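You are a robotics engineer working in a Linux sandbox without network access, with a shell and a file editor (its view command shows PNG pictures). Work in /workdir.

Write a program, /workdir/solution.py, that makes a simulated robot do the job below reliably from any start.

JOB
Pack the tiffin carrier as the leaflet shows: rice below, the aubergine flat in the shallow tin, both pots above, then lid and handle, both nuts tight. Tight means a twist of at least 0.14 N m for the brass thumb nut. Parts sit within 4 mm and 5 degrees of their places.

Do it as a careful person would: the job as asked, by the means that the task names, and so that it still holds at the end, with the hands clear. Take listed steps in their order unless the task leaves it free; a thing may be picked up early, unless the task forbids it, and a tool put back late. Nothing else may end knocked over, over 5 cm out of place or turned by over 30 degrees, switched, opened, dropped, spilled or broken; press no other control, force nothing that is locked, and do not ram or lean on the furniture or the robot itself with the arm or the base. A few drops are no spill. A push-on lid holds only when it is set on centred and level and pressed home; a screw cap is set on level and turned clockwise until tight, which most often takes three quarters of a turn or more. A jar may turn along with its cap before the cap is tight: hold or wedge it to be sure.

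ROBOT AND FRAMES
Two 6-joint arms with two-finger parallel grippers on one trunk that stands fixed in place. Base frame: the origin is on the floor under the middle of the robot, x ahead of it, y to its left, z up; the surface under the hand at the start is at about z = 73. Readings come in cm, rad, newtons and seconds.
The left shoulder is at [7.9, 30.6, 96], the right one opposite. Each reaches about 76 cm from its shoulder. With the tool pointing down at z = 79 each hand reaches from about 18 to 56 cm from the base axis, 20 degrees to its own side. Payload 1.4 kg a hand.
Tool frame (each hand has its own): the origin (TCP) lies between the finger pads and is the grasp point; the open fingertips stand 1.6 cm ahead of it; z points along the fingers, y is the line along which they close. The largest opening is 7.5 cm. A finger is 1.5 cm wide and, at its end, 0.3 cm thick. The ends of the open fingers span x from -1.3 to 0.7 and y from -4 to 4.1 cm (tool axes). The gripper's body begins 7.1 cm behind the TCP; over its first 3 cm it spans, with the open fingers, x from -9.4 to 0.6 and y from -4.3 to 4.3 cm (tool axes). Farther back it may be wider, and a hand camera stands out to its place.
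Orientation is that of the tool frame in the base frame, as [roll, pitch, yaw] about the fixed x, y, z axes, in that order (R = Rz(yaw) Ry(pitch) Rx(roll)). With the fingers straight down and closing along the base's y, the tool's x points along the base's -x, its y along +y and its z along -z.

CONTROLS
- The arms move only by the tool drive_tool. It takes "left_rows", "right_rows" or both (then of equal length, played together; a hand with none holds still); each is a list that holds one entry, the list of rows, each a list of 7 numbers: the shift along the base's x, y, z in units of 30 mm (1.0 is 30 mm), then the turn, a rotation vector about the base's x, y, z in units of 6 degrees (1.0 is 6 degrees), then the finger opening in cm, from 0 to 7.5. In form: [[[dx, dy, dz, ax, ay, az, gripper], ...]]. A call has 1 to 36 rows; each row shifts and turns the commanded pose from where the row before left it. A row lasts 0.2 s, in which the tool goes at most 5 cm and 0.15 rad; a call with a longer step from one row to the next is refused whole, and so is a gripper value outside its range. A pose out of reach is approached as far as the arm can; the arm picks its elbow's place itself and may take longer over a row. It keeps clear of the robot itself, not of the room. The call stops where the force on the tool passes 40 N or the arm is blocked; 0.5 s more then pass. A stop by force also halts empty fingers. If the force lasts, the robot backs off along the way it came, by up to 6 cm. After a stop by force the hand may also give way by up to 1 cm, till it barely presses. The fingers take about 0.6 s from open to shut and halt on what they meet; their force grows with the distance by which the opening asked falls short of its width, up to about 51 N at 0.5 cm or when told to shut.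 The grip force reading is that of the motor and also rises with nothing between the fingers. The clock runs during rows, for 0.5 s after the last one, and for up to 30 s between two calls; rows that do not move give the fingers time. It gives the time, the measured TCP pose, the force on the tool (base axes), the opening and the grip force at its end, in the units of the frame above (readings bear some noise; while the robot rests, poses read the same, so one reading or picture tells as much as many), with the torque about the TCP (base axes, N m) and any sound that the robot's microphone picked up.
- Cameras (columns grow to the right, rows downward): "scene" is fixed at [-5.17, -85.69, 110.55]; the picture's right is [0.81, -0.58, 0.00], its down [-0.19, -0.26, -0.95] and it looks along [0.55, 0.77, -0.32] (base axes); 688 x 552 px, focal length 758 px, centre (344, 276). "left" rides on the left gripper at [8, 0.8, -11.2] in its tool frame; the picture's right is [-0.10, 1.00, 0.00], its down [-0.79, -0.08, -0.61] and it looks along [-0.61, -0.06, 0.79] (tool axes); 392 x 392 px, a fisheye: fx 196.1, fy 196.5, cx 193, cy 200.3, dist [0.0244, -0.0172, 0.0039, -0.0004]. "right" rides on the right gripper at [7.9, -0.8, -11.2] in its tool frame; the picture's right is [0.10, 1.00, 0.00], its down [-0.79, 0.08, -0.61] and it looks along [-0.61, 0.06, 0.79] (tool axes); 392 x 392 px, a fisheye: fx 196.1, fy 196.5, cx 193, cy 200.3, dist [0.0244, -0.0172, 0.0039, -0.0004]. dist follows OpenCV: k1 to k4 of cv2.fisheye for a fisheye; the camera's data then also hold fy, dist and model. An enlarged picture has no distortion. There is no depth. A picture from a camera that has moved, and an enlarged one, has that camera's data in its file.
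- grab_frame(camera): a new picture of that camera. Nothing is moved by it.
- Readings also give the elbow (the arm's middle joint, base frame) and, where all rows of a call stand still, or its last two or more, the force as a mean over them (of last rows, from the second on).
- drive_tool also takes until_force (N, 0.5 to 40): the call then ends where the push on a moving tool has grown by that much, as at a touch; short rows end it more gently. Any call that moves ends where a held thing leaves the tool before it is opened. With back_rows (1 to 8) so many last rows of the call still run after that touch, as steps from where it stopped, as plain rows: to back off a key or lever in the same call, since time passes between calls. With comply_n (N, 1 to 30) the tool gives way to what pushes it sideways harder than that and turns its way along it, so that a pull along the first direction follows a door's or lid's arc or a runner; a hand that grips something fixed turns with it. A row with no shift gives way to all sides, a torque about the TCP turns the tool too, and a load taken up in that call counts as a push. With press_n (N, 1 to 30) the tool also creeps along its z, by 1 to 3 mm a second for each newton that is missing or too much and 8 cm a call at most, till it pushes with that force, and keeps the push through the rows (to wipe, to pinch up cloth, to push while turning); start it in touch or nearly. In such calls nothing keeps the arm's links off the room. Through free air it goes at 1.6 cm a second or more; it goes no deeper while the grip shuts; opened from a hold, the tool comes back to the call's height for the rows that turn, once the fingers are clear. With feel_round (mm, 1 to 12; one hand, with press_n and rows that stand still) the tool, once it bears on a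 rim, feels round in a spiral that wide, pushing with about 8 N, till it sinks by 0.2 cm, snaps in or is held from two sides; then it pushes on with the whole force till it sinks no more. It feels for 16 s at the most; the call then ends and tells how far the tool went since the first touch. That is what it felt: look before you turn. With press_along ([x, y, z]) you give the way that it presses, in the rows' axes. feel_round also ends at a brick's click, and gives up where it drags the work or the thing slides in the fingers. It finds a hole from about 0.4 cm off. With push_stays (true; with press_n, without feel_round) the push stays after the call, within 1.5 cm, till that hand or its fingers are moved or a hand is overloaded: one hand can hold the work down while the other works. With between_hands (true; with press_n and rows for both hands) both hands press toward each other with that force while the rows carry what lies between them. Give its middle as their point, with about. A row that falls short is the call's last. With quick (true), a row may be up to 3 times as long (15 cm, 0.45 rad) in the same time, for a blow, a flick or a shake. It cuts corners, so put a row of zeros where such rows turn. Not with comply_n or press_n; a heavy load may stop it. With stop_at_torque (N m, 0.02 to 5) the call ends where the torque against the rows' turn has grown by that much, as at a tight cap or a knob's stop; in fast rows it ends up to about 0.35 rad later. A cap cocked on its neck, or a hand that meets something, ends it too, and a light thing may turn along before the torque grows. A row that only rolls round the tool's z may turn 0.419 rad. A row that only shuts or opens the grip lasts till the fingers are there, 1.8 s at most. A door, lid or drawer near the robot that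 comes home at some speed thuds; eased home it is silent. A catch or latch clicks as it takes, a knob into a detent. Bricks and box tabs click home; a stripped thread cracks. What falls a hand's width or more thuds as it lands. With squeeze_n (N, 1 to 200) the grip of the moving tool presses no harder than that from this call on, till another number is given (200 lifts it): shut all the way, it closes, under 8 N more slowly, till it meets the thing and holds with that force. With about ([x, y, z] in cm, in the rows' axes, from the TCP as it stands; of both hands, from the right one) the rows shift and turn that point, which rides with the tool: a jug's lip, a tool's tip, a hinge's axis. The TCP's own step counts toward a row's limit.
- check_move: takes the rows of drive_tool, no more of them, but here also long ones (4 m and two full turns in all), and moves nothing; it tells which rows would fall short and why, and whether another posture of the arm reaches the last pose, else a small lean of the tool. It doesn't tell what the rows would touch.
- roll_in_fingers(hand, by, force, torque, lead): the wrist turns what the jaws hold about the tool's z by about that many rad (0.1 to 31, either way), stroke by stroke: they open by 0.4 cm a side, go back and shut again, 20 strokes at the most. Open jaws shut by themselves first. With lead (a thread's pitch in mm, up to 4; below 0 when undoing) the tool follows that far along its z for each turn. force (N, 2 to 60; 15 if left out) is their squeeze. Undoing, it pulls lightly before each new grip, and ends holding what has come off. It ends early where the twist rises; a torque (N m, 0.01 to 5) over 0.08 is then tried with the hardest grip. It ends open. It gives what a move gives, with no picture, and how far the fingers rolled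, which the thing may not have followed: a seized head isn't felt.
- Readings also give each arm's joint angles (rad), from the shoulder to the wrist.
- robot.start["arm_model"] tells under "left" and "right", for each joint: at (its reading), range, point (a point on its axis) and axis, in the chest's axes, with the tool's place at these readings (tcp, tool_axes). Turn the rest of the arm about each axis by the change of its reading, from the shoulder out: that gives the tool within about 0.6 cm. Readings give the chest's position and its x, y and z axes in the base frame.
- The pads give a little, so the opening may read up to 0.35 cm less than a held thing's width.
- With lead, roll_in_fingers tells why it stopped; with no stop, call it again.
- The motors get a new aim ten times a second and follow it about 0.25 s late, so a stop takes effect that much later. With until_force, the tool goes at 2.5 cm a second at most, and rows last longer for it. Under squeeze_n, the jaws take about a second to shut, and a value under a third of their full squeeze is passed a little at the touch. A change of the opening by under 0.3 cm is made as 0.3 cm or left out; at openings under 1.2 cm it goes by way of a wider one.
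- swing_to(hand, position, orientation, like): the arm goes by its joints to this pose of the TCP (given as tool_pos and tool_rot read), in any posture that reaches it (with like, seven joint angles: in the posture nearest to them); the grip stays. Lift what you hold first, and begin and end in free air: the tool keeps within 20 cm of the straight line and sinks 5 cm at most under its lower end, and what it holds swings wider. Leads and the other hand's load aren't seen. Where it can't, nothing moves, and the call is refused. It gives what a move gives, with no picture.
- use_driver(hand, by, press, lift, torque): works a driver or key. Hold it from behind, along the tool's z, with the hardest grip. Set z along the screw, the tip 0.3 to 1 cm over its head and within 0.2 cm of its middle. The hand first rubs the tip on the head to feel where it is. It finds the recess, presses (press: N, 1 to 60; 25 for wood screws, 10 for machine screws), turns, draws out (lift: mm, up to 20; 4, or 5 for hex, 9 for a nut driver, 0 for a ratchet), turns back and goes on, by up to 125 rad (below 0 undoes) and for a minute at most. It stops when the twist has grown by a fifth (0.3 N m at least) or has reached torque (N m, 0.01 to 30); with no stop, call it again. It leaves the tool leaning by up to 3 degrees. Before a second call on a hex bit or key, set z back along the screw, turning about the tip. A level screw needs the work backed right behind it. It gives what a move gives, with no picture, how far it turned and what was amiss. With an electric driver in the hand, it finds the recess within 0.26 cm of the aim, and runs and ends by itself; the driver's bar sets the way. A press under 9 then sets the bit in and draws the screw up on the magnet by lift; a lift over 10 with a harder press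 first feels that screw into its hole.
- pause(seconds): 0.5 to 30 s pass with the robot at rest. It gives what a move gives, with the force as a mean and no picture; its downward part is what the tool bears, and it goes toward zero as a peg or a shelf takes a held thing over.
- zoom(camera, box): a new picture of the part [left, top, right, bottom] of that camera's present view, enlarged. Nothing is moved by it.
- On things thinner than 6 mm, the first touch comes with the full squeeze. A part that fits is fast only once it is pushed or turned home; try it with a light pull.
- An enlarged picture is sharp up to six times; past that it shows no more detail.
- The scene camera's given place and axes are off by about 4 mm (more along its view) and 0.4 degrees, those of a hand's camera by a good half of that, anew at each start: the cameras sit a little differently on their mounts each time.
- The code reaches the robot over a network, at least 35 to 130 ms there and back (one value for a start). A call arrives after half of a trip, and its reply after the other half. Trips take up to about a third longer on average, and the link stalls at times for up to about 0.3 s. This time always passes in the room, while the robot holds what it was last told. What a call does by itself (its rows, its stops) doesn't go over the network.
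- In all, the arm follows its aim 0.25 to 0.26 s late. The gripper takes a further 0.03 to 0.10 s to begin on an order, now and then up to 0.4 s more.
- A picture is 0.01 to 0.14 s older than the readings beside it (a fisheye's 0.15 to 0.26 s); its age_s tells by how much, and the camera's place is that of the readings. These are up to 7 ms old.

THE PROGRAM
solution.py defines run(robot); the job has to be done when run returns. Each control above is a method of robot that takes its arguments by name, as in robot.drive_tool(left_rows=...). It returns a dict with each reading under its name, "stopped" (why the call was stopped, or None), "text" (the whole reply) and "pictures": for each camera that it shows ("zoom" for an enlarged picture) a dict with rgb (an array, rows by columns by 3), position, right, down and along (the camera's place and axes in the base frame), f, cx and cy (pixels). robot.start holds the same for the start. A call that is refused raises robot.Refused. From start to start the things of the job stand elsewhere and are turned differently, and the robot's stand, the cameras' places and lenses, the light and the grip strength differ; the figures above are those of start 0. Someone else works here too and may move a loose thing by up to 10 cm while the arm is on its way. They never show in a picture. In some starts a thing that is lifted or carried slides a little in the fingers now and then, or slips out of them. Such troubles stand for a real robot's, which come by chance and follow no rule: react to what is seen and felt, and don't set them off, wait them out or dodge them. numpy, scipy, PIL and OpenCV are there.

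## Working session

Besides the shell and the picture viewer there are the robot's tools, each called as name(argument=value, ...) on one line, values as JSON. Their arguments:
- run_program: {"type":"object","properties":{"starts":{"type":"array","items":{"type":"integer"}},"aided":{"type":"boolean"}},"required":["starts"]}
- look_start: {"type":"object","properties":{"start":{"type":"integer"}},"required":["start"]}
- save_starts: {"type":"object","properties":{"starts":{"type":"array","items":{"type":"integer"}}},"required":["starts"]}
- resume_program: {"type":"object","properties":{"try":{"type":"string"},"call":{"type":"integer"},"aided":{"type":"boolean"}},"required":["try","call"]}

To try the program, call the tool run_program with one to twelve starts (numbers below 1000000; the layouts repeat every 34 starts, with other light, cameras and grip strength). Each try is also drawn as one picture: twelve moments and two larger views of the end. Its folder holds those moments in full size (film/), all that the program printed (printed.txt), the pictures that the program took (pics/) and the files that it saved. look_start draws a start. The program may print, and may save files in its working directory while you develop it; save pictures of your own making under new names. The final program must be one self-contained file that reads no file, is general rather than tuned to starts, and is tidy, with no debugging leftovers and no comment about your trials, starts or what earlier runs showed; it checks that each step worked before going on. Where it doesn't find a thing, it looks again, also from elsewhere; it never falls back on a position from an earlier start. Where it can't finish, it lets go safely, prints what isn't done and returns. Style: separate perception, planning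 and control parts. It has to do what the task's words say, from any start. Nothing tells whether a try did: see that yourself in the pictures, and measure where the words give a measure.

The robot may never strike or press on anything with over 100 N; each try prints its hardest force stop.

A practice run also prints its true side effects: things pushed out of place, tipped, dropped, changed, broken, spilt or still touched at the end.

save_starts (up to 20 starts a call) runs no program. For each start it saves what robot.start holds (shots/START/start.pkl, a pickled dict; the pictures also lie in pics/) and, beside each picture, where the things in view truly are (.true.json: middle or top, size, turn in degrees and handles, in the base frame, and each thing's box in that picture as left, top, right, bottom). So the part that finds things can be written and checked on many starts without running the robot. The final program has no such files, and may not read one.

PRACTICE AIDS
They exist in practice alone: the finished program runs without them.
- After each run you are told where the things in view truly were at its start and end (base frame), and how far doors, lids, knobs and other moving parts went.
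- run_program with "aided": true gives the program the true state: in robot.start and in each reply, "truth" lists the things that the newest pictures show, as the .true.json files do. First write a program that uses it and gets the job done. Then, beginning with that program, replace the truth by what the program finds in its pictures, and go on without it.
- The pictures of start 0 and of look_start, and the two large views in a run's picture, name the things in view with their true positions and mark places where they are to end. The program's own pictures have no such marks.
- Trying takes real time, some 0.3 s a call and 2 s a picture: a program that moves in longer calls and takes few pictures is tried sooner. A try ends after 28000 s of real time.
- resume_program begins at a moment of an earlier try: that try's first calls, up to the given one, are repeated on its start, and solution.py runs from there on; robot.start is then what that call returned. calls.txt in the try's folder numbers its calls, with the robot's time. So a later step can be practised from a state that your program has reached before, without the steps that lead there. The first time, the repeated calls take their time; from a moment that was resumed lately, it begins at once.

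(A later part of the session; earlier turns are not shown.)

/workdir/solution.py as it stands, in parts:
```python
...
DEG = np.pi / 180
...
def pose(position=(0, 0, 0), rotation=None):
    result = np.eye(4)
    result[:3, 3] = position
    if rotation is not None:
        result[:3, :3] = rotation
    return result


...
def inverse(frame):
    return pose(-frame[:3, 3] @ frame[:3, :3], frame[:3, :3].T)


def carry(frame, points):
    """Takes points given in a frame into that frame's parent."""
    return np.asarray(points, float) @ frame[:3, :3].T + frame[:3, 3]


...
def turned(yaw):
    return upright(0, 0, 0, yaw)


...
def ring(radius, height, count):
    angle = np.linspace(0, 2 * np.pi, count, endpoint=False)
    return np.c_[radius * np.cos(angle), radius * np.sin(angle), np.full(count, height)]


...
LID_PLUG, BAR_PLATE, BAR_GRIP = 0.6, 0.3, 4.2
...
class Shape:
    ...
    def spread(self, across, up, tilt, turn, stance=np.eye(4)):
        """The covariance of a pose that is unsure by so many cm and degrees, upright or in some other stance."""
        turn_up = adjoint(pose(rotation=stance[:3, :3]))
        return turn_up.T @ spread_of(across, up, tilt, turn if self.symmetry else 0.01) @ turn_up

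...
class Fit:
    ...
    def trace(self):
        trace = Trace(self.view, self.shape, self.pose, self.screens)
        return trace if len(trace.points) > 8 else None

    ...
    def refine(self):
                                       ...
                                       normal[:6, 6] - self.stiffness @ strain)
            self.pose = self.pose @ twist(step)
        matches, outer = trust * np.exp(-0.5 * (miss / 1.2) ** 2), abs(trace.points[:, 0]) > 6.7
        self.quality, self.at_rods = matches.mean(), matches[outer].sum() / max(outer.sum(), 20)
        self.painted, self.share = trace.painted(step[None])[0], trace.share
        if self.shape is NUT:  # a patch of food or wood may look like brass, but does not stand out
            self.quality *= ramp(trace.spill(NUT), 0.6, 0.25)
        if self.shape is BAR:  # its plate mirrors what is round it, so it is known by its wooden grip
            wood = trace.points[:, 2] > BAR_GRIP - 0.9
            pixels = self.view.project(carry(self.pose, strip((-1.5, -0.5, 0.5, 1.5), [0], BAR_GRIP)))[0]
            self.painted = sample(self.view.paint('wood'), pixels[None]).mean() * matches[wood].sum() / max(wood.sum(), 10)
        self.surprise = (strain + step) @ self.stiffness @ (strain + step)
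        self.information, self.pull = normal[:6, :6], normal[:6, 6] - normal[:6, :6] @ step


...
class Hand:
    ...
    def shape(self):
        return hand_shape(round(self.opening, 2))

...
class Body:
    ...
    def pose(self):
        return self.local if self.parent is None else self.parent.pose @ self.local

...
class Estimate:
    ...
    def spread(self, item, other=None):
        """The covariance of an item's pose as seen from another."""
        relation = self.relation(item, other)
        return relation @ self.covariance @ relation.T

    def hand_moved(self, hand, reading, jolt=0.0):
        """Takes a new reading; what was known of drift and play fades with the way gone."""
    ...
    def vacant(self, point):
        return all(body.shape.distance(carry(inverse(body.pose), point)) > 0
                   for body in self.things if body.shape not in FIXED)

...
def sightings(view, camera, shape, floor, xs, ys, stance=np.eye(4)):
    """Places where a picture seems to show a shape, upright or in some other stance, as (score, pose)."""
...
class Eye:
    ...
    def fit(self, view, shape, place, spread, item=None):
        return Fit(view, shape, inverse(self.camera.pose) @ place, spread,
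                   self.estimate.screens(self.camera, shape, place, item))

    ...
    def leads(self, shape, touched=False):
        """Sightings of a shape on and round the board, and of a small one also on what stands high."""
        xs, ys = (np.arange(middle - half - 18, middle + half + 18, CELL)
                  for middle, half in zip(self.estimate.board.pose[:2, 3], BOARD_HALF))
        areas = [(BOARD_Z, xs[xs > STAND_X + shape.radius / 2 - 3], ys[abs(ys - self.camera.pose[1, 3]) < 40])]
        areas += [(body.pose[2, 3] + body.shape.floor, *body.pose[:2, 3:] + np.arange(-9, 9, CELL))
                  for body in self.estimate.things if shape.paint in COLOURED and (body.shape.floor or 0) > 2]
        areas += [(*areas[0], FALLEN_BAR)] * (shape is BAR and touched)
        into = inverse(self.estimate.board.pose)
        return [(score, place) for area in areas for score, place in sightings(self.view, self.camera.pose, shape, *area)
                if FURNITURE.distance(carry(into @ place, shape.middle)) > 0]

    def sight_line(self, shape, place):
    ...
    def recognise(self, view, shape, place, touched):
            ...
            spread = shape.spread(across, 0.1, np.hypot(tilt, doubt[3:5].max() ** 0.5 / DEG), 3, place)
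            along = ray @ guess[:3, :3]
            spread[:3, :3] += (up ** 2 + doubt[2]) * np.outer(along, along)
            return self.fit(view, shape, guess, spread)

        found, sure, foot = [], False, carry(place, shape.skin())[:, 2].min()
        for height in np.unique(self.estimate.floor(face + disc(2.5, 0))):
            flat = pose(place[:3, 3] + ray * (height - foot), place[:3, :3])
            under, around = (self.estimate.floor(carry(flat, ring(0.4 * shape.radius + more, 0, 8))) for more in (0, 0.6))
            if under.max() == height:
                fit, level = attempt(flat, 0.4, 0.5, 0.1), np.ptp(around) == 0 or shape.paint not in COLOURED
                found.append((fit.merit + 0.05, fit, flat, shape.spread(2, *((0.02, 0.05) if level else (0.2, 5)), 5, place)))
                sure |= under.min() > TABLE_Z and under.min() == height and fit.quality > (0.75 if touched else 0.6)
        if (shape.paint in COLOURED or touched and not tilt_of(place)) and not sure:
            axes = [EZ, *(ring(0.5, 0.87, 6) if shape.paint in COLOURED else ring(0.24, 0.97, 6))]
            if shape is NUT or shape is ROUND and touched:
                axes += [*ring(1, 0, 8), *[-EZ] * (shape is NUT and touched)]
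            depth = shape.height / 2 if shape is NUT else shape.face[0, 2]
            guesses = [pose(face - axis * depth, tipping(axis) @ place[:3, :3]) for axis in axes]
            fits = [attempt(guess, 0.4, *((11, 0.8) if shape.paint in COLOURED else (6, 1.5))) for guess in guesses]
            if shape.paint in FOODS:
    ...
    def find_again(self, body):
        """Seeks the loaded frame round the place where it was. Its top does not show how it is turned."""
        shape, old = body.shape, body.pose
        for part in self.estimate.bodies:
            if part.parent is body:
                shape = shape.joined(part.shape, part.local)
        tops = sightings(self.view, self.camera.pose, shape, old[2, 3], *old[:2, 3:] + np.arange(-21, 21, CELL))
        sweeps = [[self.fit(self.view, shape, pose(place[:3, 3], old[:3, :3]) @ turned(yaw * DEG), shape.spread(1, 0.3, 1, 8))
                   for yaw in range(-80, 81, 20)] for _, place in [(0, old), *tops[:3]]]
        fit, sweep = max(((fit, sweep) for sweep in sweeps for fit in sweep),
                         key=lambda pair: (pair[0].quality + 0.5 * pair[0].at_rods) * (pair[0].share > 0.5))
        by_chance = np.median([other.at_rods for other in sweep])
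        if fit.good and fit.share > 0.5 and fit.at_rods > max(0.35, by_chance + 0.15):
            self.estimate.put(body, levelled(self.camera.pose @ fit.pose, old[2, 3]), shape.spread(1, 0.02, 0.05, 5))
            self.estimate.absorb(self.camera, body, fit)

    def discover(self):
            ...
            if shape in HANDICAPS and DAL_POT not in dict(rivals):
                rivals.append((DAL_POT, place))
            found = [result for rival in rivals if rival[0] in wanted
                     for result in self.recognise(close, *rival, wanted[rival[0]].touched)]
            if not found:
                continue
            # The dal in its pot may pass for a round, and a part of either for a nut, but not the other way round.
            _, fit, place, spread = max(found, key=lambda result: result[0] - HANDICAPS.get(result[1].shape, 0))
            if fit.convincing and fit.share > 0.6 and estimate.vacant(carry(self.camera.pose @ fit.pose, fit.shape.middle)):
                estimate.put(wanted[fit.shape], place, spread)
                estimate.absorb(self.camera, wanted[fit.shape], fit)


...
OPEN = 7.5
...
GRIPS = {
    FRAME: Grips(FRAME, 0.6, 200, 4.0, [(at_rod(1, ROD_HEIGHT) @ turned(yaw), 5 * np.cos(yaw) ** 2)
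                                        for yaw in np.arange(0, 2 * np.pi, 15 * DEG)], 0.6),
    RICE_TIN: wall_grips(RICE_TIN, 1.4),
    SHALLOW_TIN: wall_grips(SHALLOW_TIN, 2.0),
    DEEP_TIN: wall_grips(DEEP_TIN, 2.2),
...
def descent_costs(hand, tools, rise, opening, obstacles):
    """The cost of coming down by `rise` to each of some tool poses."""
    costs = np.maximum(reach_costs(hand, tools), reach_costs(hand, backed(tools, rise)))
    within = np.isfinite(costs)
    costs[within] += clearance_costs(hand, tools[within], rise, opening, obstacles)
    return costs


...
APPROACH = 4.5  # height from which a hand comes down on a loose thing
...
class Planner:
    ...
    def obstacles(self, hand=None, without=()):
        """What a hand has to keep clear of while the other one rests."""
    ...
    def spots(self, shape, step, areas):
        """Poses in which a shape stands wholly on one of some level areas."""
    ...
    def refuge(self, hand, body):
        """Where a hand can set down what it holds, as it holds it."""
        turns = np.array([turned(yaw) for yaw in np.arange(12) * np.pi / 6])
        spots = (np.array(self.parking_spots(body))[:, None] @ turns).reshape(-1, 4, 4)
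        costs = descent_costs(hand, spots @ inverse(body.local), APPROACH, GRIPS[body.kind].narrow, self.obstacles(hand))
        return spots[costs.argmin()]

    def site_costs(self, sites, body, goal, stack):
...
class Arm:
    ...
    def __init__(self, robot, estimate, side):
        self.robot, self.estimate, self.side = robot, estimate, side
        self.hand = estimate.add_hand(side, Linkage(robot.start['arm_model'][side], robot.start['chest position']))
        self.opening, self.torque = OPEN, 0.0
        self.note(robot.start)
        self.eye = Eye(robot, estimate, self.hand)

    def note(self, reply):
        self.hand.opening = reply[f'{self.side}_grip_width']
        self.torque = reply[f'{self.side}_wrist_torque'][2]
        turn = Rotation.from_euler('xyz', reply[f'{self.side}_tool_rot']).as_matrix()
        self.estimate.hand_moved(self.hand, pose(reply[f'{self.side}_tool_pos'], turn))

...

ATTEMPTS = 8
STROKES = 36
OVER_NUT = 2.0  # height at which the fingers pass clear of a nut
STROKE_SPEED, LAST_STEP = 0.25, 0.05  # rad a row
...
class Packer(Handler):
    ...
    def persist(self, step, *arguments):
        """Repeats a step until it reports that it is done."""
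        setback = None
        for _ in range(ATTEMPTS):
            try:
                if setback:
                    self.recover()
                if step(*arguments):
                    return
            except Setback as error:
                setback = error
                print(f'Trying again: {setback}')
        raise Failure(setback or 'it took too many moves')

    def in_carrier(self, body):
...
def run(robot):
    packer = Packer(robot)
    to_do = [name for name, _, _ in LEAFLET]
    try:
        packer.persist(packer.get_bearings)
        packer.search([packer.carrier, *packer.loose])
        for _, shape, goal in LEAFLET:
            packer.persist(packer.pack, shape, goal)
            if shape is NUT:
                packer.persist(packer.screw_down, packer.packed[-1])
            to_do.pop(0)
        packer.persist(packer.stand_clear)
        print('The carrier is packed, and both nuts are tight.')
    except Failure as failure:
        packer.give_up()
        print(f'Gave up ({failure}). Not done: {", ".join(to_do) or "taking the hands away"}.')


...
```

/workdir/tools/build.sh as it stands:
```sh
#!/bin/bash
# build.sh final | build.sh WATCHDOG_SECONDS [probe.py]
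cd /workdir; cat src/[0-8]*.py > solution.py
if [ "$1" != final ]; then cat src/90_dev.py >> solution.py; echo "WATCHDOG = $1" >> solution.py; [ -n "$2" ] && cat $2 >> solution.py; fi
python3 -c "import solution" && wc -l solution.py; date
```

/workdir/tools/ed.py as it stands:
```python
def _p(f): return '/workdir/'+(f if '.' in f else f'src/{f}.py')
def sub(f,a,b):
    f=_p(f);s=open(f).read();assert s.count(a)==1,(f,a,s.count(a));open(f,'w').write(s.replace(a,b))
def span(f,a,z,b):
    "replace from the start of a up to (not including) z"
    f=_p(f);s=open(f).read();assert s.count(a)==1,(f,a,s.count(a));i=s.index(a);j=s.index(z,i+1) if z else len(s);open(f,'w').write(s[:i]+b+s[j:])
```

```bash
cd /workdir && timeout 100 python3 tools/dry.py 1 | cut -c1-420 | head -8; git -C /workdir status >/dev/null 2>&1; diff <(cat /tmp/src_018/42_grips.py) src/42_grips.py | head -30
```

```text
1 site (39, -11, 120) ['lid'] lid:r11/0.0 > fram:l33/0.0 > rice:l33/2.7 shal:l33/2.2 aube:l44/5.7 aube:l11/0.0 > NOWAY right [(array([ 26. , -34. ,  99.5]), 59, 35, array([-0.49, -0.31,  1.81,  1.62, -0.61, -1.52]), np.float64(0.16)), (array([35.1, 14.1, 80.6]), -60, 0, array([0.91, 1.13, 0.54, 1.47, 0.  , 1.96]), np.float64(0.1))]
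rests [('left', array([ 29.,  16., 100.]), -69), ('right', array([ 26., -34., 100.]), 59)] hands [array([29., 16., 99.]), array([ 26., -34.,  99.])]
[[26.0, -34.0, 99.0], [28.0, -26.0, 96.0], [30.0, -15.0, 92.0], [32.0, -4.0, 88.0], [34.0, 7.0, 83.0]]
0 [(2, -1.4, 28), (12, -0.0, 31), (13, -0.2, 0)] 38 17 0.1
[[26.0, -34.0, 99.0], [30.0, -29.0, 100.0], [31.0, -18.0, 95.0], [32.0, -8.0, 90.0], [34.0, 3.0, 85.0], [35.0, 14.0, 81.0]]
2.5 [(2, -1.1, 30), (12, -0.3, 35), (13, -0.8, 3)] 41 17 0.1
[[26.0, -34.0, 99.0], [32.0, -34.0, 104.0], [33.0, -23.0, 99.0], [33.0, -13.0, 94.0], [34.0, -2.0, 88.0], [35.0, 9.0, 83.0]]
5 [(2, -0.6, 34), (12, -0.6, 39), (13, -1.3, 6)] 45 17 0.05
55c55
<     BAR: Grips(BAR, 1.5, 30, 2.0, [(pose(EZ * 4.2, rot(EX * roll)) @ pose(EZ * (1.5 if abs(roll) > 1 else 0.8)),
---
>     BAR: Grips(BAR, 1.5, 30, 2.0, [(pose(EZ * BAR_GRIP, rot(EX * roll)) @ pose(EZ * (1.5 if abs(roll) > 1 else 0.8)),
81c81
<     """Centres and radii of balls that fill a hand and its wrist at some tool poses."""
---
>     """Centres and radii of balls that fill a hand, its wrist and the forearm's lower half at some tool poses."""
84c84,85
<     wrist = np.stack([points[..., 4, :] - 4.5 * axes[..., 4, :], points[..., 3, :]], -2)
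---
>     elbow, wrist = points[..., 2, :], points[..., 3, :]
>     links = [points[..., 4, :] - 4.5 * axes[..., 4, :], *(wrist + share * (elbow - wrist) for share in (0, 0.2, 0.4))]
86c87
<     return np.concatenate([centres, wrist], -2), np.r_[radii, 4.2, 4.5]
---
>     return np.concatenate([centres, np.stack(links, -2)], -2), np.r_[radii, 4.2, 4.5, 4.0, 4.0]
```

```bash
cd /workdir && cat > tools/_e.py <<'EOF'
from ed import *
sub('50_arm', "        self.opening, self.torque = OPEN, 0.0\n", "        self.opening, self.torque, self.time = OPEN, 0.0, 0.0\n")
sub('50_arm', "        self.torque = reply[f'{self.side}_wrist_torque'][2]\n", "        self.torque, self.time = reply[f'{self.side}_wrist_torque'][2], reply['t']\n")
sub('60_job', "ATTEMPTS = 8\n", "ATTEMPTS = 8\nPATIENCE = 3000.0  # s after which nothing is tried again\n")
sub('60_job', """                setback = error
                print(""", """                setback = error
                if max(arm.time for arm in self.arms.values()) > PATIENCE:
                    break
                print(""")
sub('60_job', "    except Failure as failure:\n", "    except (Failure, robot.Refused) as failure:\n")
EOF
(cd tools && python3 _e.py); timeout 100 python3 tools/dry.py 32 | tail -2 | cut -c1-300; tools/build.sh final; awk 'length>120{print FILENAME": "FNR": "length}' src/[0-8]*.py; python3 -m pyflakes solution.py 2>&1 | head; python3 - <<'EOF'
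import ast,re,collections
s=open('/workdir/solution.py').read(); t=ast.parse(s)
names=[n.name for n in ast.walk(t) if isinstance(n,(ast.FunctionDef,ast.ClassDef))]+[x.id for n in t.body if isinstance(n,ast.Assign) for g in n.targets for x in ast.walk(g) if isinstance(x,ast.Name)]
c=collections.Counter(re.findall(r'\w+',s)); print('unused',[n for n in names if c[n]<2])
at=collections.Counter((n.attr,type(n.ctx).__name__) for n in ast.walk(t) if isinstance(n,ast.Attribute)); print('stored only',[a for a,k in at if k=='Store' and (a,'Load') not in at])
for f in ast.walk(t):
    if isinstance(f,ast.FunctionDef):
        st={n.id for n in ast.walk(f) if isinstance(n,ast.Name) and isinstance(n.ctx,ast.Store)}|{a.arg for a in f.args.args}; ld={n.id for n in ast.walk(f) if isinstance(n,ast.Name) and isinstance(n.ctx,ast.Load)}
        if st-ld-{'_','self'}: print(f.name,st-ld-{'_','self'})
print([w for w in ('while ','open(','import os','truth') if w in s])
EOF
grep -n "jolt" src/*.py | head -3
```

```text
32 site (34, 4, -120) ['handle'] hand:r11/0.0 > fram:l22/0.0 > rice:l11/1.9 shal:l11/1.5 aube:l11/3.6 aube:l11/4.0 aube:l22/3.2 deep:r22/1.5 dal :r33/3.1 chut:r11/2.4 lid:r22/1.6 hand:r22/1.3 nut:r11/1.7 S195/7 S195/6 nut:l22/1.9 S195/6 The carrier is packed, and both nuts are tight.
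| 807s 390c 300p 
2469 solution.py
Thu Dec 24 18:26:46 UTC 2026
src/30_fit.py: 338: 123
src/34_eye.py: 199: 121
src/34_eye.py: 224: 122
src/34_eye.py: 227: 126
src/34_eye.py: 255: 126
src/34_eye.py: 300: 124
src/44_plan.py: 222: 121
python3.13: No module named pyflakes
unused ['run']
stored only []
outline {'eye'}
['while ']
src/32_estimate.py:132:    def hand_moved(self, hand, reading, jolt=0.0):
src/32_estimate.py:136:            way = way + 0.5 * way.max() + jolt
```

```bash
cd /workdir && grep -n "while " solution.py; grep -n "hand_moved" src/*.py tools/*.py | cut -c1-140; cat > tools/_e.py <<'EOF'
from ed import *
sub('32_estimate', "def hand_moved(self, hand, reading, jolt=0.0):", "def hand_moved(self, hand, reading):")
sub('32_estimate', "0.5 * way.max() + jolt", "0.5 * way.max()")
sub('30_fit', """            wood = trace.points[:, 2] > BAR_GRIP - 0.9
""", """            wood = matches[trace.points[:, 2] > BAR_GRIP - 0.9]
""")
sub('30_fit', "matches[wood].sum() / max(wood.sum(), 10)", "wood.sum() / max(len(wood), 10)")
sub('34_eye', """        return [(score, place) for area in areas for score, place in sightings(self.view, self.camera.pose, shape, *area)
                if""", """        return [(score, place) for area in areas
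                for score, place in sightings(self.view, self.camera.pose, shape, *area)
                if""")
sub('34_eye', """ring(0.4 * shape.radius + more, 0, 8))) for more in (0, 0.6))""", """ring(0.4 * shape.radius + more, 0, 8)))
                             for more in (0, 0.6))""")
sub('34_eye', """                found.append((fit.merit + 0.05, fit, flat, shape.spread(2, *((0.02, 0.05) if level else (0.2, 5)), 5, place)))
""", """                spread = shape.spread(2, *((0.02, 0.05) if level else (0.2, 5)), 5, place)
                found.append((fit.merit + 0.05, fit, flat, spread))
""")
sub('34_eye', """        sweeps = [[self.fit(self.view, shape, pose(place[:3, 3], old[:3, :3]) @ turned(yaw * DEG), shape.spread(1, 0.3, 1, 8))
""", """        spread = shape.spread(1, 0.3, 1, 8)
        sweeps = [[self.fit(self.view, shape, pose(place[:3, 3], old[:3, :3]) @ turned(yaw * DEG), spread)
""")
sub('34_eye', """            if fit.convincing and fit.share > 0.6 and estimate.vacant(carry(self.camera.pose @ fit.pose, fit.shape.middle)):
""", """            middle = carry(self.camera.pose @ fit.pose, fit.shape.middle)
            if fit.convincing and fit.share > 0.6 and estimate.vacant(middle):
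""")
sub('44_plan', """        costs = descent_costs(hand, spots @ inverse(body.local), APPROACH, GRIPS[body.kind].narrow, self.obstacles(hand))
        return spots[costs.argmin()]
""", """        tools = spots @ inverse(body.local)
        return spots[descent_costs(hand, tools, APPROACH, GRIPS[body.kind].narrow, self.obstacles(hand)).argmin()]
""")
EOF
(cd tools && python3 _e.py); timeout 100 python3 tools/dry.py 33 | tail -2 | cut -c1-300; tools/build.sh final; awk 'length>120' solution.py | wc -l; grep -n -B3 "^# ====" solution.py | grep -v "^--" | awk -F'[-:]' '{print}' | sed -n 1,200p | python3 -c "
import sys,re
s=open('/workdir/solution.py').read()
print([ (s[:m.start()].count('\n'),len(m[1])) for m in re.finditer(r'[^\n](\n+)# =+\n# .*\n# =+',s)], repr(s[-30:]))"; cat tools/disc.py | head -20 | cut -c1-160
```

```text
891:        while isinstance(item, Body):
1572:        """What a hand has to keep clear of while the other one rests."""
src/32_estimate.py:132:    def hand_moved(self, hand, reading, jolt=0.0):
src/34_eye.py:101:        self.estimate.hand_moved(self.hand, view.reading @ inverse(self.hand.mount))
src/50_arm.py:37:        self.estimate.hand_moved(self.hand, pose(reply[f'{self.side}_tool_pos'], turn))
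tools/t3.py:15:        h=E.add_hand(s,Linkage(st['arm_model'][s],st['chest position']));h.opening=7.5;E.hand_moved(h,read_pose(st,s));eyes[s
tools/t6.py:10:        h=E.add_hand(s,Linkage(st['arm_model'][s],st['chest position']));h.opening=7.5;E.hand_moved(h,read_pose(st,s));eyes[s
33 site (37, 5, -120) [] fram:l11/0.0 > rice:l11/1.9 shal:l11/1.7 aube:l0/3.0 aube:l0/4.1 aube:l22/3.3 deep:r22/1.4 dal :r33/3.0 chut:r11/2.5 lid:l22/1.6 hand:l0/2.2 nut:r11/1.7 S75/14 S195/6 nut:r33/2.8 S195/6 The carrier is packed, and both nuts are tight.
| 776s 383c 293p 
2474 solution.py
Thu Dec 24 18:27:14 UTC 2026
0
[(16, 2), (231, 3), (429, 3), (771, 3), (991, 3), (1300, 3), (1355, 3), (1494, 3), (1832, 3), (1958, 3), (2193, 3)] 'r "taking the hands away"}.\')\n'
# disc.py run:start .. [k=v]: reruns the first search on recorded pictures
from replay import *
import multiprocessing as mp
class Feed:
    class Refused(Exception):pass
    def grab_frame(s,camera):
        _flush();D.pic=s.k;return {'pictures':{camera:picture(s.cur)}}
    def zoom(s,camera,box):
        _flush();D.pic=s.z=s.z+1
        b=np.array(box,float)
        best=min(s.zooms,key=lambda c:abs(b-c[1]['box']).max(),default=None)
        if best and abs(b-best[1]['box']).max()<0.2*(b[2]-b[0]):return {'pictures':{'zoom':picture(best)}}
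        s.syn+=1;p=picture(s.cur);v=View(p);r=v.rays(np.array([b[:2],b[2:],b[[0,3]],b[[2,1]]]));r=r[:,:2]/r[:,2:].clip(.2)
        f=392/np.ptp(r,axis=0).max();c=196-f*(r.min(0)+r.max(0))/2
        g=np.dstack([*np.meshgrid((np.arange(392)+.5-c[0])/f,(np.arange(392)+.5-c[1])/f),np.ones((392,392))])
        q=dict(p,rgb=sample(p['rgb'],v.project(g)[0]),f=f,fy=f,cx=c[0],cy=c[1],model=None);return {'pictures':{'zoom':q}}
def one(a):
    run,st=map(int,a.split(':'));r=Feed();r.start,cs=calls(run,st);r.syn=0;r.z=500
    D.log=io.StringIO();D.im=None;pk=Packer(r)
    lg=open(f'/workdir/runs/{run:03d}_start{st}/log.txt').read();m=re.search(r'\[c(\d+) [^]]*\] (STEP pack|SITE)',lg)
```

```bash
cd /workdir && timeout 250 python3 tools/disc.py 19:73 18:79 2>&1 | tail -4 | cut -c1-400; tools/build.sh final; rm -rf /tmp/src_020; cp -r src /tmp/src_020
```

```text
19:73 n4 syn8 BAD p14 round [29.1 39.9 75.6] t1 err[0.2 0.4 0.2] T9; 18:79 n5 syn7 BAD p16 round [28.3 46.6 75. ] t0 err[-1.   0.6 -0.4] T9
2474 solution.py
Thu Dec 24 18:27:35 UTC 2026
```

run_program(starts=[1022,1025,1028,1031,1034,1037,1040,1043,1046,1049,1052,1055], aided=false)

```text
start 1022: the program ran to its end; ended at 1171 s after 870 calls; force stops 0; side effects: none; picture: runs/020_start1022/film.png
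truly, at the start (base frame, cm): tiffin frame middle [46.3, 3.0, 82.8], turned -90.0 degrees; rice tin middle [53.0, 22.4, 76.6], turned 89.0 degrees; shallow tin middle [34.8, 21.5, 75.7], turned -90.0 degrees; deep tin middle [51.8, -17.0, 76.6], turned -90.0 degrees; golden aubergine round middle [35.3, 36.7, 75.6], turned 117.0 degrees; golden aubergine round middle [23.5, 29.4, 75.0], turned -167.0 degrees; golden aubergine round middle [45.9, 37.2, 75.6], turned 110.0 degrees; dal pot middle [54.5, -37.6, 75.5], turned -164.0 degrees; chutney pot middle [27.2, -35.5, 75.9], turned -67.0 degrees; tiffin lid middle [32.1, -16.4, 75.5], turned -2.0 degrees; handle bar middle [25.6, 7.9, 76.7], turned 87.0 degrees; brass thumb nut middle [40.1, -30.3, 75.0], turned -10.0 degrees; brass thumb nut middle [45.7, -34.2, 75.0], turned -179.0 degrees; green styling board middle [41.3, 3.0, 73.6], turned -90.0 degrees; long platter middle [37.8, 37.2, 74.5], turned -90.0 degrees
truly, at the end (base frame, cm): tiffin frame middle [32.1, -8.8, 82.8], turned -30.0 degrees; rice tin middle [32.0, -8.8, 77.1], turned -29.0 degrees; shallow tin middle [32.2, -8.8, 81.0], turned -30.0 degrees; deep tin middle [32.1, -8.9, 84.9], turned -30.0 degrees; tiffin lid middle [32.2, -9.0, 88.0], turned -76.0 degrees; handle bar middle [32.1, -8.9, 91.9], turned 151.0 degrees; brass thumb nut middle [38.5, -12.5, 90.7], turned 3.0 degrees; brass thumb nut middle [25.6, -5.2, 90.7], turned -131.0 degrees; long platter middle [37.8, 37.2, 74.5], turned -90.0 degrees; green styling board middle [41.3, 3.0, 73.6], turned -90.0 degrees
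Trying again: stopped in row 4 (left hand): the held thing left the tool; the commanded pose is now the measured one
Trying again: stopped in row 4 (right hand): the held thing left the tool; the commanded pose is now the measured one
The carrier is packed, and both nuts are tight.

start 1025: the program ran to its end; ended at 1288 s after 975 calls; force stops 0; side effects: none; picture: runs/020_start1025/film.png
truly, at the start (base frame, cm): tiffin frame middle [51.0, 8.0, 82.8], turned -89.0 degrees; rice tin middle [56.3, 28.6, 76.6], turned -89.0 degrees; shallow tin middle [39.3, 26.4, 75.7], turned -89.0 degrees; deep tin middle [56.7, -11.9, 76.6], turned -89.0 degrees; golden aubergine round middle [29.0, 39.5, 75.4], turned -40.0 degrees; golden aubergine round middle [41.7, 48.8, 74.5], turned -95.0 degrees; golden aubergine round middle [60.8, 43.1, 75.0], turned -155.0 degrees; dal pot middle [62.2, -26.4, 75.9], turned 171.0 degrees; chutney pot middle [41.5, -30.1, 75.9], turned 19.0 degrees; tiffin lid middle [39.2, -9.6, 75.5], turned -89.0 degrees; handle bar middle [31.7, 7.2, 76.7], turned -64.0 degrees; brass thumb nut middle [33.1, -28.6, 75.0], turned 22.0 degrees; brass thumb nut middle [30.2, -18.7, 75.0], turned 101.0 degrees; green styling board middle [46.0, 7.9, 73.6], turned -89.0 degrees; long platter middle [42.1, 42.1, 74.5], turned -89.0 degrees
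truly, at the end (base frame, cm): tiffin frame middle [34.7, 5.6, 82.8], turned -119.0 degrees; rice tin middle [34.7, 5.7, 77.1], turned -119.0 degrees; shallow tin middle [34.6, 5.5, 81.0], turned -119.0 degrees; deep tin middle [34.8, 5.6, 84.9], turned -119.0 degrees; tiffin lid middle [34.9, 5.6, 88.0], turned -87.0 degrees; handle bar middle [34.7, 5.6, 91.9], turned 61.0 degrees; brass thumb nut middle [31.1, -0.8, 90.7], turned -3.0 degrees; brass thumb nut middle [38.3, 12.1, 90.7], turned 59.0 degrees; long platter middle [42.1, 42.1, 74.5], turned -89.0 degrees; green styling board middle [46.0, 8.0, 73.6], turned -89.0 degrees
Trying again: the deep tin is not where it was
Trying again: the chutney pot has moved
Trying again: stopped in row 6 (right hand): the held thing left the tool; the commanded pose is now the measured one
The carrier is packed, and both nuts are tight.

start 1028: the program ran to its end; ended at 1346 s after 960 calls; force stops 0; side effects: none; picture: runs/020_start1028/film.png
truly, at the start (base frame, cm): tiffin frame middle [46.3, 8.0, 82.8], turned -90.0 degrees; rice tin middle [51.8, 28.5, 76.6], turned -90.0 degrees; shallow tin middle [34.8, 26.5, 75.7], turned -90.0 degrees; deep tin middle [51.8, -12.0, 76.6], turned -90.0 degrees; golden aubergine round middle [25.7, 42.1, 75.6], turned -54.0 degrees; golden aubergine round middle [37.8, 42.1, 75.6], turned 10.0 degrees; golden aubergine round middle [57.9, 10.7, 75.0], turned -170.0 degrees; dal pot middle [53.5, -31.8, 75.7], turned -85.0 degrees; chutney pot middle [35.9, -23.9, 75.9], turned -46.0 degrees; tiffin lid middle [32.1, -10.0, 75.5], turned 5.0 degrees; handle bar middle [25.3, 15.9, 76.7], turned -87.0 degrees; brass thumb nut middle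 [39.2, -33.3, 74.3], turned 11.0 degrees; brass thumb nut middle [27.8, -29.4, 75.0], turned -40.0 degrees; long platter middle [37.8, 42.2, 74.5], turned -90.0 degrees; green styling board middle [41.3, 8.0, 73.6], turned -90.0 degrees; red towel middle [57.1, 57.8, 75.5], its own corners [[66.4, 50.6, 73.1], [55.7, 59.8, 73.1], [52.1, 51.2, 73.1], [65.2, 62.2, 73.1]], 21% lying open
truly, at the end (base frame, cm): tiffin frame middle [36.9, 6.0, 82.8], turned -91.0 degrees; rice tin middle [37.0, 6.0, 77.1], turned -91.0 degrees; shallow tin middle [36.8, 6.0, 81.0], turned -91.0 degrees; deep tin middle [37.1, 6.0, 84.9], turned -91.0 degrees; tiffin lid middle [37.0, 6.0, 88.0], turned 48.0 degrees; handle bar middle [36.9, 5.9, 91.9], turned -91.0 degrees; brass thumb nut middle [37.1, 13.4, 90.7], turned -178.0 degrees; brass thumb nut middle [36.8, -1.4, 90.7], turned 143.0 degrees; long platter middle [37.8, 42.2, 74.5], turned -90.0 degrees; green styling board middle [41.3, 8.0, 73.6], turned -90.0 degrees
Trying again: the aubergine round has moved
Trying again: no grip suits the nut
The carrier is packed, and both nuts are tight.

start 1031: the program ran to its end; ended at 1291 s after 907 calls; force stops 0; side effects: none; picture: runs/020_start1031/film.png
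truly, at the start (base frame, cm): tiffin frame middle [51.3, 13.0, 82.8], turned -90.0 degrees; rice tin middle [56.8, 33.5, 76.6], turned -90.0 degrees; shallow tin middle [36.9, 31.3, 75.7], turned -163.0 degrees; deep tin middle [56.8, -7.0, 76.6], turned -90.0 degrees; golden aubergine round middle [29.3, 46.0, 75.4], turned 133.0 degrees; golden aubergine round middle [42.7, 49.5, 75.6], turned -48.0 degrees; golden aubergine round middle [59.2, 47.3, 75.0], turned 121.0 degrees; dal pot middle [59.9, -27.6, 75.5], turned -42.0 degrees; chutney pot middle [39.9, -23.4, 75.9], turned -127.0 degrees; tiffin lid middle [39.3, -4.5, 75.5], turned -90.0 degrees; handle bar middle [35.8, 13.0, 76.7], turned -90.0 degrees; brass thumb nut middle [30.1, -22.4, 75.0], turned 4.0 degrees; brass thumb nut middle [29.4, -12.4, 75.0], turned -156.0 degrees; green styling board middle [46.3, 13.0, 73.6], turned -90.0 degrees; long platter middle [42.8, 47.2, 74.5], turned -90.0 degrees
truly, at the end (base frame, cm): tiffin frame middle [34.4, 10.9, 82.8], turned -118.0 degrees; rice tin middle [34.4, 10.8, 77.1], turned -118.0 degrees; shallow tin middle [34.5, 11.0, 81.0], turned 62.0 degrees; deep tin middle [34.5, 10.9, 84.9], turned -118.0 degrees; tiffin lid middle [34.5, 11.0, 88.0], turned -104.0 degrees; handle bar middle [34.3, 10.8, 91.9], turned 62.0 degrees; brass thumb nut middle [30.8, 4.4, 90.7], turned 126.0 degrees; brass thumb nut middle [37.9, 17.4, 90.7], turned -123.0 degrees; long platter middle [42.8, 47.2, 74.5], turned -90.0 degrees; green styling board middle [46.3, 13.0, 73.6], turned -90.0 degrees
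Trying again: the shallow tin does not sit right
The carrier is packed, and both nuts are tight.

start 1034: the program ran to its end; ended at 1274 s after 950 calls; force stops 0; side effects: none; picture: runs/020_start1034/film.png
truly, at the start (base frame, cm): tiffin frame middle [41.1, 7.2, 82.8], turned -89.0 degrees; rice tin middle [46.3, 27.7, 76.6], turned -89.0 degrees; shallow tin middle [29.3, 25.5, 75.7], turned -89.0 degrees; deep tin middle [46.1, -9.4, 76.6], turned 180.0 degrees; golden aubergine round middle [30.5, 47.4, 74.7], turned -35.0 degrees; golden aubergine round middle [19.0, 32.6, 75.0], turned 0.0 degrees; golden aubergine round middle [48.1, 40.1, 75.0], turned -88.0 degrees; dal pot middle [45.5, -22.1, 75.9], turned -78.0 degrees; chutney pot middle [19.7, -29.8, 75.9], turned -174.0 degrees; tiffin lid middle [29.3, -10.5, 75.5], turned -89.0 degrees; handle bar middle [25.6, 6.9, 76.7], turned -89.0 degrees; brass thumb nut middle [38.2, -27.0, 75.0], turned -172.0 degrees; brass thumb nut middle [41.6, -32.9, 74.0], turned 113.0 degrees; green styling board middle [36.1, 7.1, 73.6], turned -89.0 degrees; long platter middle [32.1, 41.2, 74.5], turned -89.0 degrees; tiffin leaflet middle [70.3, 5.4, 86.3], turned -86.0 degrees
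truly, at the end (base frame, cm): tiffin frame middle [36.7, 5.2, 82.8], turned -121.0 degrees; rice tin middle [36.6, 5.2, 77.1], turned -121.0 degrees; shallow tin middle [36.8, 5.1, 81.0], turned 59.0 degrees; deep tin middle [36.8, 5.2, 84.9], turned -121.0 degrees; tiffin lid middle [36.8, 5.2, 88.0], turned -76.0 degrees; handle bar middle [36.8, 5.1, 91.9], turned -121.0 degrees; brass thumb nut middle [40.5, 11.5, 90.7], turned -64.0 degrees; brass thumb nut middle [32.9, -1.1, 90.7], turned -122.0 degrees; long platter middle [32.1, 41.2, 74.5], turned -89.0 degrees; green styling board middle [36.1, 7.1, 73.6], turned -89.0 degrees
The carrier is packed, and both nuts are tight.

start 1037: the program ran to its end; ended at 1514 s after 1051 calls; force stops 0; side effects: none; picture: runs/020_start1037/film.png
truly, at the start (base frame, cm): tiffin frame middle [46.3, 3.0, 82.8], turned -90.0 degrees; rice tin middle [51.8, 23.5, 76.6], turned -90.0 degrees; shallow tin middle [32.9, 23.4, 75.7], turned 13.0 degrees; deep tin middle [51.8, -17.0, 76.6], turned -90.0 degrees; golden aubergine round middle [27.9, 40.2, 75.6], turned -135.0 degrees; golden aubergine round middle [36.1, 37.0, 75.6], turned -64.0 degrees; golden aubergine round middle [45.9, 37.2, 75.6], turned 110.0 degrees; dal pot middle [61.3, -31.2, 75.6], turned -151.0 degrees; chutney pot middle [39.2, -36.9, 75.6], turned -60.0 degrees; tiffin lid middle [28.7, -19.3, 75.5], turned -82.0 degrees; handle bar middle [32.7, 1.7, 76.7], turned 105.0 degrees; brass thumb nut middle [28.5, -29.5, 75.0], turned 109.0 degrees; brass thumb nut middle [47.1, -37.0, 74.1], turned 162.0 degrees; green styling board middle [41.3, 3.0, 73.6], turned -90.0 degrees; long platter middle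 [37.8, 37.2, 74.5], turned -90.0 degrees
truly, at the end (base frame, cm): tiffin frame middle [29.9, -4.0, 82.8], turned -36.0 degrees; rice tin middle [29.8, -3.9, 77.1], turned 144.0 degrees; shallow tin middle [30.0, -3.9, 81.0], turned -36.0 degrees; deep tin middle [29.9, -4.0, 84.9], turned -36.0 degrees; tiffin lid middle [29.9, -3.9, 88.0], turned 2.0 degrees; handle bar middle [30.0, -3.9, 91.9], turned 144.0 degrees; brass thumb nut middle [23.9, 0.4, 90.7], turned -113.0 degrees; brass thumb nut middle [35.9, -8.3, 90.7], turned -18.0 degrees; long platter middle [37.8, 37.2, 74.5], turned -90.0 degrees; green styling board middle [41.3, 3.0, 73.6], turned -90.0 degrees
Trying again: the rice tin has moved
Trying again: there is no clear way
Trying again: the nut does not go over the rods
The carrier is packed, and both nuts are tight.

start 1040: the program ran to its end; ended at 1267 s after 909 calls; force stops 0; side effects: none; picture: runs/020_start1040/film.png
truly, at the start (base frame, cm): tiffin frame middle [46.3, -2.0, 82.8], turned -90.0 degrees; rice tin middle [51.8, 18.5, 76.6], turned -90.0 degrees; shallow tin middle [34.8, 16.5, 75.7], turned -90.0 degrees; deep tin middle [51.8, -22.0, 76.6], turned -90.0 degrees; golden aubergine round middle [24.8, 38.9, 74.5], turned -168.0 degrees; golden aubergine round middle [36.6, 37.2, 75.1], turned 132.0 degrees; golden aubergine round middle [48.9, 31.8, 75.6], turned 175.0 degrees; dal pot middle [53.8, -44.8, 74.7], turned 44.0 degrees; chutney pot middle [45.7, -35.9, 75.9], turned 157.0 degrees; tiffin lid middle [34.3, -19.5, 75.5], turned -90.0 degrees; handle bar middle [30.8, -2.0, 76.7], turned -90.0 degrees; brass thumb nut middle [42.5, -42.3, 73.9], turned 1.0 degrees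; brass thumb nut middle [25.8, -31.5, 75.0], turned 33.0 degrees; long platter middle [37.8, 32.2, 74.5], turned -90.0 degrees; green styling board middle [41.3, -2.0, 73.6], turned -90.0 degrees; red towel middle [57.1, 47.8, 75.5], its own corners [[66.4, 40.6, 73.1], [55.7, 49.8, 73.1], [52.1, 41.2, 73.1], [65.2, 52.2, 73.1]], 21% lying open
truly, at the end (base frame, cm): tiffin frame middle [31.8, -3.9, 82.8], turned -30.0 degrees; rice tin middle [31.7, -3.8, 77.1], turned 151.0 degrees; shallow tin middle [31.8, -3.9, 81.0], turned -29.0 degrees; deep tin middle [31.7, -3.8, 84.9], turned -29.0 degrees; golden aubergine round middle [35.0, -3.9, 80.8], turned -62.0 degrees; golden aubergine round middle [30.2, -6.6, 80.7], turned -47.0 degrees; golden aubergine round middle [30.3, -1.0, 80.7], turned 159.0 degrees; dal pot middle [34.3, -5.3, 84.6], turned -46.0 degrees; chutney pot middle [29.1, -2.4, 84.6], turned 50.0 degrees; tiffin lid middle [31.6, -4.0, 88.0], turned -14.0 degrees; handle bar middle [31.6, -3.9, 91.9], turned -30.0 degrees; brass thumb nut middle [38.2, -7.6, 90.7], turned 119.0 degrees; brass thumb nut middle [25.3, -0.2, 90.7], turned -101.0 degrees; long platter middle [37.8, 32.2, 74.5], turned -90.0 degrees; green styling board middle [41.3, -2.0, 73.6], turned -90.0 degrees
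The carrier is packed, and both nuts are tight.

start 1043: the program ran to its end; ended at 1174 s after 885 calls; force stops 0; side effects: none; picture: runs/020_start1043/film.png
truly, at the start (base frame, cm): tiffin frame middle [45.8, 6.4, 82.8], turned -90.0 degrees; rice tin middle [51.2, 26.9, 76.6], turned -90.0 degrees; shallow tin middle [30.8, 25.9, 75.7], turned 154.0 degrees; deep tin middle [51.3, -13.6, 76.6], turned -90.0 degrees; golden aubergine round middle [26.1, 40.2, 75.6], turned -44.0 degrees; golden aubergine round middle [36.8, 45.9, 74.9], turned -141.0 degrees; golden aubergine round middle [45.2, 40.6, 75.6], turned 110.0 degrees; dal pot middle [52.1, -35.8, 74.7], turned -110.0 degrees; chutney pot middle [41.9, -31.2, 75.9], turned 146.0 degrees; tiffin lid middle [33.8, -11.1, 75.5], turned -90.0 degrees; handle bar middle [22.8, 4.2, 76.7], turned -88.0 degrees; brass thumb nut middle [30.4, -20.8, 75.0], turned 37.0 degrees; brass thumb nut middle [26.6, -28.1, 75.0], turned 143.0 degrees; green styling board middle [40.8, 6.4, 73.6], turned -90.0 degrees; long platter middle [37.2, 40.6, 74.5], turned -90.0 degrees; tiffin leaflet middle [71.7, 15.0, 86.3], turned -91.0 degrees
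truly, at the end (base frame, cm): tiffin frame middle [36.2, 6.8, 82.8], turned -120.0 degrees; rice tin middle [36.1, 6.9, 77.1], turned -120.0 degrees; shallow tin middle [36.3, 6.8, 81.0], turned -121.0 degrees; deep tin middle [36.1, 6.7, 84.9], turned -120.0 degrees; tiffin lid middle [36.0, 6.8, 88.0], turned -75.0 degrees; handle bar middle [36.1, 7.0, 91.9], turned -121.0 degrees; brass thumb nut middle [32.4, 0.4, 90.7], turned 147.0 degrees; brass thumb nut middle [61.0, 8.6, 74.4], turned 177.0 degrees; long platter middle [37.2, 40.6, 74.5], turned -90.0 degrees; green styling board middle [40.8, 6.4, 73.6], turned -90.0 degrees
Trying again: the nut does not sit right
Trying again: stopped in row 4 (left hand): the held thing left the tool; the commanded pose is now the measured one
Trying again: the nut does not sit right
Trying again: the fingers missed the nut
Trying again: the nut is not where it was
Trying again: no grip suits the nut
Trying again: no grip suits the nut
Trying again: no grip suits the nut
Gave up (no grip suits the nut). Not done: nut.

start 1046: the program ran to its end; ended at 1302 s after 980 calls; force stops 0; side effects: none; picture: runs/020_start1046/film.png
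truly, at the start (base frame, cm): tiffin frame middle [46.3, -6.6, 82.8], turned -90.0 degrees; rice tin middle [51.9, 13.9, 76.6], turned -90.0 degrees; shallow tin middle [34.9, 12.0, 75.7], turned -90.0 degrees; deep tin middle [51.6, -26.6, 76.6], turned -90.0 degrees; golden aubergine round middle [35.6, 25.8, 75.6], turned 25.0 degrees; golden aubergine round middle [38.7, 33.9, 74.7], turned 4.0 degrees; golden aubergine round middle [46.1, 27.6, 75.6], turned 110.0 degrees; dal pot middle [58.7, -45.1, 75.9], turned -159.0 degrees; chutney pot middle [29.4, -46.6, 75.6], turned -147.0 degrees; tiffin lid middle [27.9, -22.9, 75.5], turned 131.0 degrees; handle bar middle [25.1, 11.6, 76.7], turned -94.0 degrees; brass thumb nut middle [39.7, -44.8, 75.0], turned -79.0 degrees; brass thumb nut middle [26.8, -38.5, 75.0], turned -107.0 degrees; long platter middle [38.1, 27.7, 74.5], turned -90.0 degrees; green styling board middle [41.3, -6.5, 73.6], turned -90.0 degrees; red towel middle [57.1, 42.8, 75.5], its own corners [[66.4, 35.6, 73.1], [55.7, 44.8, 73.1], [52.1, 36.2, 73.1], [65.2, 47.2, 73.1]], 21% lying open
truly, at the end (base frame, cm): tiffin frame middle [32.1, -6.1, 82.8], turned -30.0 degrees; rice tin middle [32.1, -6.2, 77.1], turned 150.0 degrees; shallow tin middle [32.2, -6.2, 81.0], turned -30.0 degrees; deep tin middle [32.1, -6.2, 84.9], turned -30.0 degrees; tiffin lid middle [32.0, -6.2, 88.0], turned 73.0 degrees; handle bar middle [32.0, -6.2, 91.9], turned -30.0 degrees; brass thumb nut middle [25.7, -2.4, 90.7], turned -4.0 degrees; brass thumb nut middle [38.5, -9.8, 90.7], turned -122.0 degrees; long platter middle [38.1, 27.7, 74.5], turned -90.0 degrees; green styling board middle [41.3, -6.5, 73.6], turned -90.0 degrees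; red towel middle [57.1, 42.8, 75.5], its own corners [[66.4, 35.6, 73.1], [55.7, 44.8, 73.1], [52.1, 36.2, 73.1], [65.2, 47.2, 73.1]], 21% lying open
Trying again: stopped in row 16 (left hand): the held thing left the tool; the commanded pose is now the measured one
Trying again: the dal pot does not sit right
Trying again: the lid does not sit right
Trying again: the lid does not sit right
The carrier is packed, and both nuts are tight.

start 1049: the program ran to its end; ended at 1237 s after 901 calls; force stops 0; side effects: none; picture: runs/020_start1049/film.png
truly, at the start (base frame, cm): tiffin frame middle [46.3, -2.0, 82.8], turned -90.0 degrees; rice tin middle [51.8, 18.5, 76.6], turned -90.0 degrees; shallow tin middle [34.8, 16.5, 75.7], turned -90.0 degrees; deep tin middle [51.8, -22.0, 76.6], turned -90.0 degrees; golden aubergine round middle [35.6, 37.3, 75.0], turned 17.0 degrees; golden aubergine round middle [23.9, 20.5, 75.0], turned 12.0 degrees; golden aubergine round middle [56.9, 31.6, 75.0], turned -130.0 degrees; dal pot middle [52.4, -42.1, 75.6], turned 76.0 degrees; chutney pot middle [32.8, -42.8, 75.4], turned -54.0 degrees; tiffin lid middle [34.3, -19.5, 75.5], turned -90.0 degrees; handle bar middle [28.7, -0.9, 76.7], turned -134.0 degrees; brass thumb nut middle [29.5, -35.4, 75.0], turned -64.0 degrees; brass thumb nut middle [24.6, -16.7, 75.0], turned 15.0 degrees; green styling board middle [41.3, -2.0, 73.6], turned -90.0 degrees; long platter middle [37.8, 32.2, 74.5], turned -90.0 degrees
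truly, at the end (base frame, cm): tiffin frame middle [31.9, -1.5, 82.8], turned -30.0 degrees; rice tin middle [32.0, -1.4, 77.1], turned -30.0 degrees; shallow tin middle [32.0, -1.5, 81.0], turned -30.0 degrees; deep tin middle [31.9, -1.6, 84.9], turned -30.0 degrees; golden aubergine round middle [30.4, 1.4, 80.7], turned -132.0 degrees; golden aubergine round middle [35.0, -1.4, 80.7], turned -124.0 degrees; golden aubergine round middle [30.7, -4.5, 80.7], turned 110.0 degrees; dal pot middle [34.5, -3.0, 84.6], turned 152.0 degrees; chutney pot middle [29.6, 0.2, 84.6], turned -140.0 degrees; tiffin lid middle [31.9, -1.7, 88.0], turned -135.0 degrees; handle bar middle [31.9, -1.6, 91.9], turned -30.0 degrees; brass thumb nut middle [25.5, 2.2, 90.7], turned -59.0 degrees; brass thumb nut middle [38.4, -5.2, 90.7], turned -135.0 degrees; long platter middle [37.8, 32.2, 74.5], turned -90.0 degrees; green styling board middle [41.3, -2.0, 73.6], turned -90.0 degrees
Trying again: stopped in row 4 (left hand): the held thing left the tool; the commanded pose is now the measured one
The carrier is packed, and both nuts are tight.

start 1052: the program ran to its end; ended at 1137 s after 855 calls; force stops 0; side effects: none; picture: runs/020_start1052/film.png
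truly, at the start (base frame, cm): tiffin frame middle [51.3, 3.0, 82.8], turned -90.0 degrees; rice tin middle [56.8, 23.5, 76.6], turned -90.0 degrees; shallow tin middle [35.0, 23.1, 75.7], turned -167.0 degrees; deep tin middle [56.8, -17.0, 76.6], turned -90.0 degrees; golden aubergine round middle [28.4, 40.7, 75.0], turned 16.0 degrees; golden aubergine round middle [41.2, 42.3, 75.1], turned -152.0 degrees; golden aubergine round middle [58.6, 37.2, 75.0], turned 86.0 degrees; dal pot middle [57.7, -39.0, 74.7], turned 155.0 degrees; chutney pot middle [47.1, -33.8, 75.9], turned -11.0 degrees; tiffin lid middle [39.3, -14.5, 75.5], turned -90.0 degrees; handle bar middle [35.8, 3.0, 76.7], turned -90.0 degrees; brass thumb nut middle [33.7, -26.2, 75.0], turned -151.0 degrees; brass thumb nut middle [29.2, -15.1, 75.0], turned 93.0 degrees; green styling board middle [46.3, 3.0, 73.6], turned -90.0 degrees; long platter middle [42.8, 37.2, 74.5], turned -90.0 degrees
truly, at the end (base frame, cm): tiffin frame middle [34.7, 2.9, 82.8], turned -122.0 degrees; rice tin middle [34.7, 2.9, 77.1], turned -122.0 degrees; shallow tin middle [34.6, 3.0, 81.0], turned 58.0 degrees; deep tin middle [34.8, 3.0, 84.9], turned -122.0 degrees; tiffin lid middle [34.7, 3.1, 88.0], turned -63.0 degrees; handle bar middle [34.6, 3.1, 91.9], turned -122.0 degrees; brass thumb nut middle [30.7, -3.3, 90.7], turned 179.0 degrees; brass thumb nut middle [38.6, 9.2, 90.7], turned 71.0 degrees; long platter middle [42.8, 37.2, 74.5], turned -90.0 degrees; green styling board middle [46.3, 3.0, 73.6], turned -90.0 degrees
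Trying again: the rice tin has moved
Trying again: the aubergine round has moved
The carrier is packed, and both nuts are tight.

start 1055: the program ran to its end; ended at 1263 s after 899 calls; force stops 0; side effects: none; picture: runs/020_start1055/film.png
truly, at the start (base frame, cm): tiffin frame middle [56.3, 8.0, 82.8], turned -90.0 degrees; rice tin middle [61.8, 28.5, 76.6], turned -90.0 degrees; shallow tin middle [37.3, 25.5, 75.7], turned 46.0 degrees; deep tin middle [61.8, -12.0, 76.6], turned -90.0 degrees; golden aubergine round middle [34.8, 45.5, 75.5], turned -146.0 degrees; golden aubergine round middle [47.5, 44.8, 75.6], turned -90.0 degrees; golden aubergine round middle [55.8, 42.2, 75.6], turned 110.0 degrees; dal pot middle [65.1, -34.8, 74.7], turned 7.0 degrees; chutney pot middle [47.9, -25.4, 75.9], turned -164.0 degrees; tiffin lid middle [44.3, -9.5, 75.5], turned -90.0 degrees; handle bar middle [38.2, 6.0, 76.7], turned -123.0 degrees; brass thumb nut middle [36.8, -24.8, 75.0], turned -16.0 degrees; brass thumb nut middle [54.4, -24.6, 75.0], turned -178.0 degrees; long platter middle [47.8, 42.2, 74.5], turned -90.0 degrees; dish cloth middle [7.9, -77.9, 91.1], its own corners [[23.2, -61.8, 91.1], [-7.0, -62.6, 91.1], [-6.8, -93.0, 91.1], [23.5, -92.2, 91.1]], 100% lying open
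truly, at the end (base frame, cm): tiffin frame middle [39.6, 4.6, 82.8], turned -121.0 degrees; rice tin middle [39.6, 4.5, 77.1], turned -121.0 degrees; shallow tin middle [39.6, 4.6, 81.0], turned -121.0 degrees; deep tin middle [39.7, 4.7, 84.9], turned -121.0 degrees; tiffin lid middle [39.6, 4.6, 88.1], turned -61.0 degrees; handle bar middle [34.9, 5.7, 90.0], turned -83.0 degrees; brass thumb nut middle [36.8, -24.8, 75.0], turned -16.0 degrees; brass thumb nut middle [54.4, -24.6, 75.0], turned -178.0 degrees; long platter middle [47.8, 42.2, 74.5], turned -90.0 degrees; green styling board middle [51.3, 8.0, 73.6], turned -90.0 degrees
Trying again: the lid does not sit right
Trying again: the arm fell short
Trying again: the handle is not where it was
Trying again: the handle is not where it was
Trying again: the fingers missed the handle
Trying again: the handle is not where it was
Gave up (not found: handle). Not done: handle, nut, nut.
```

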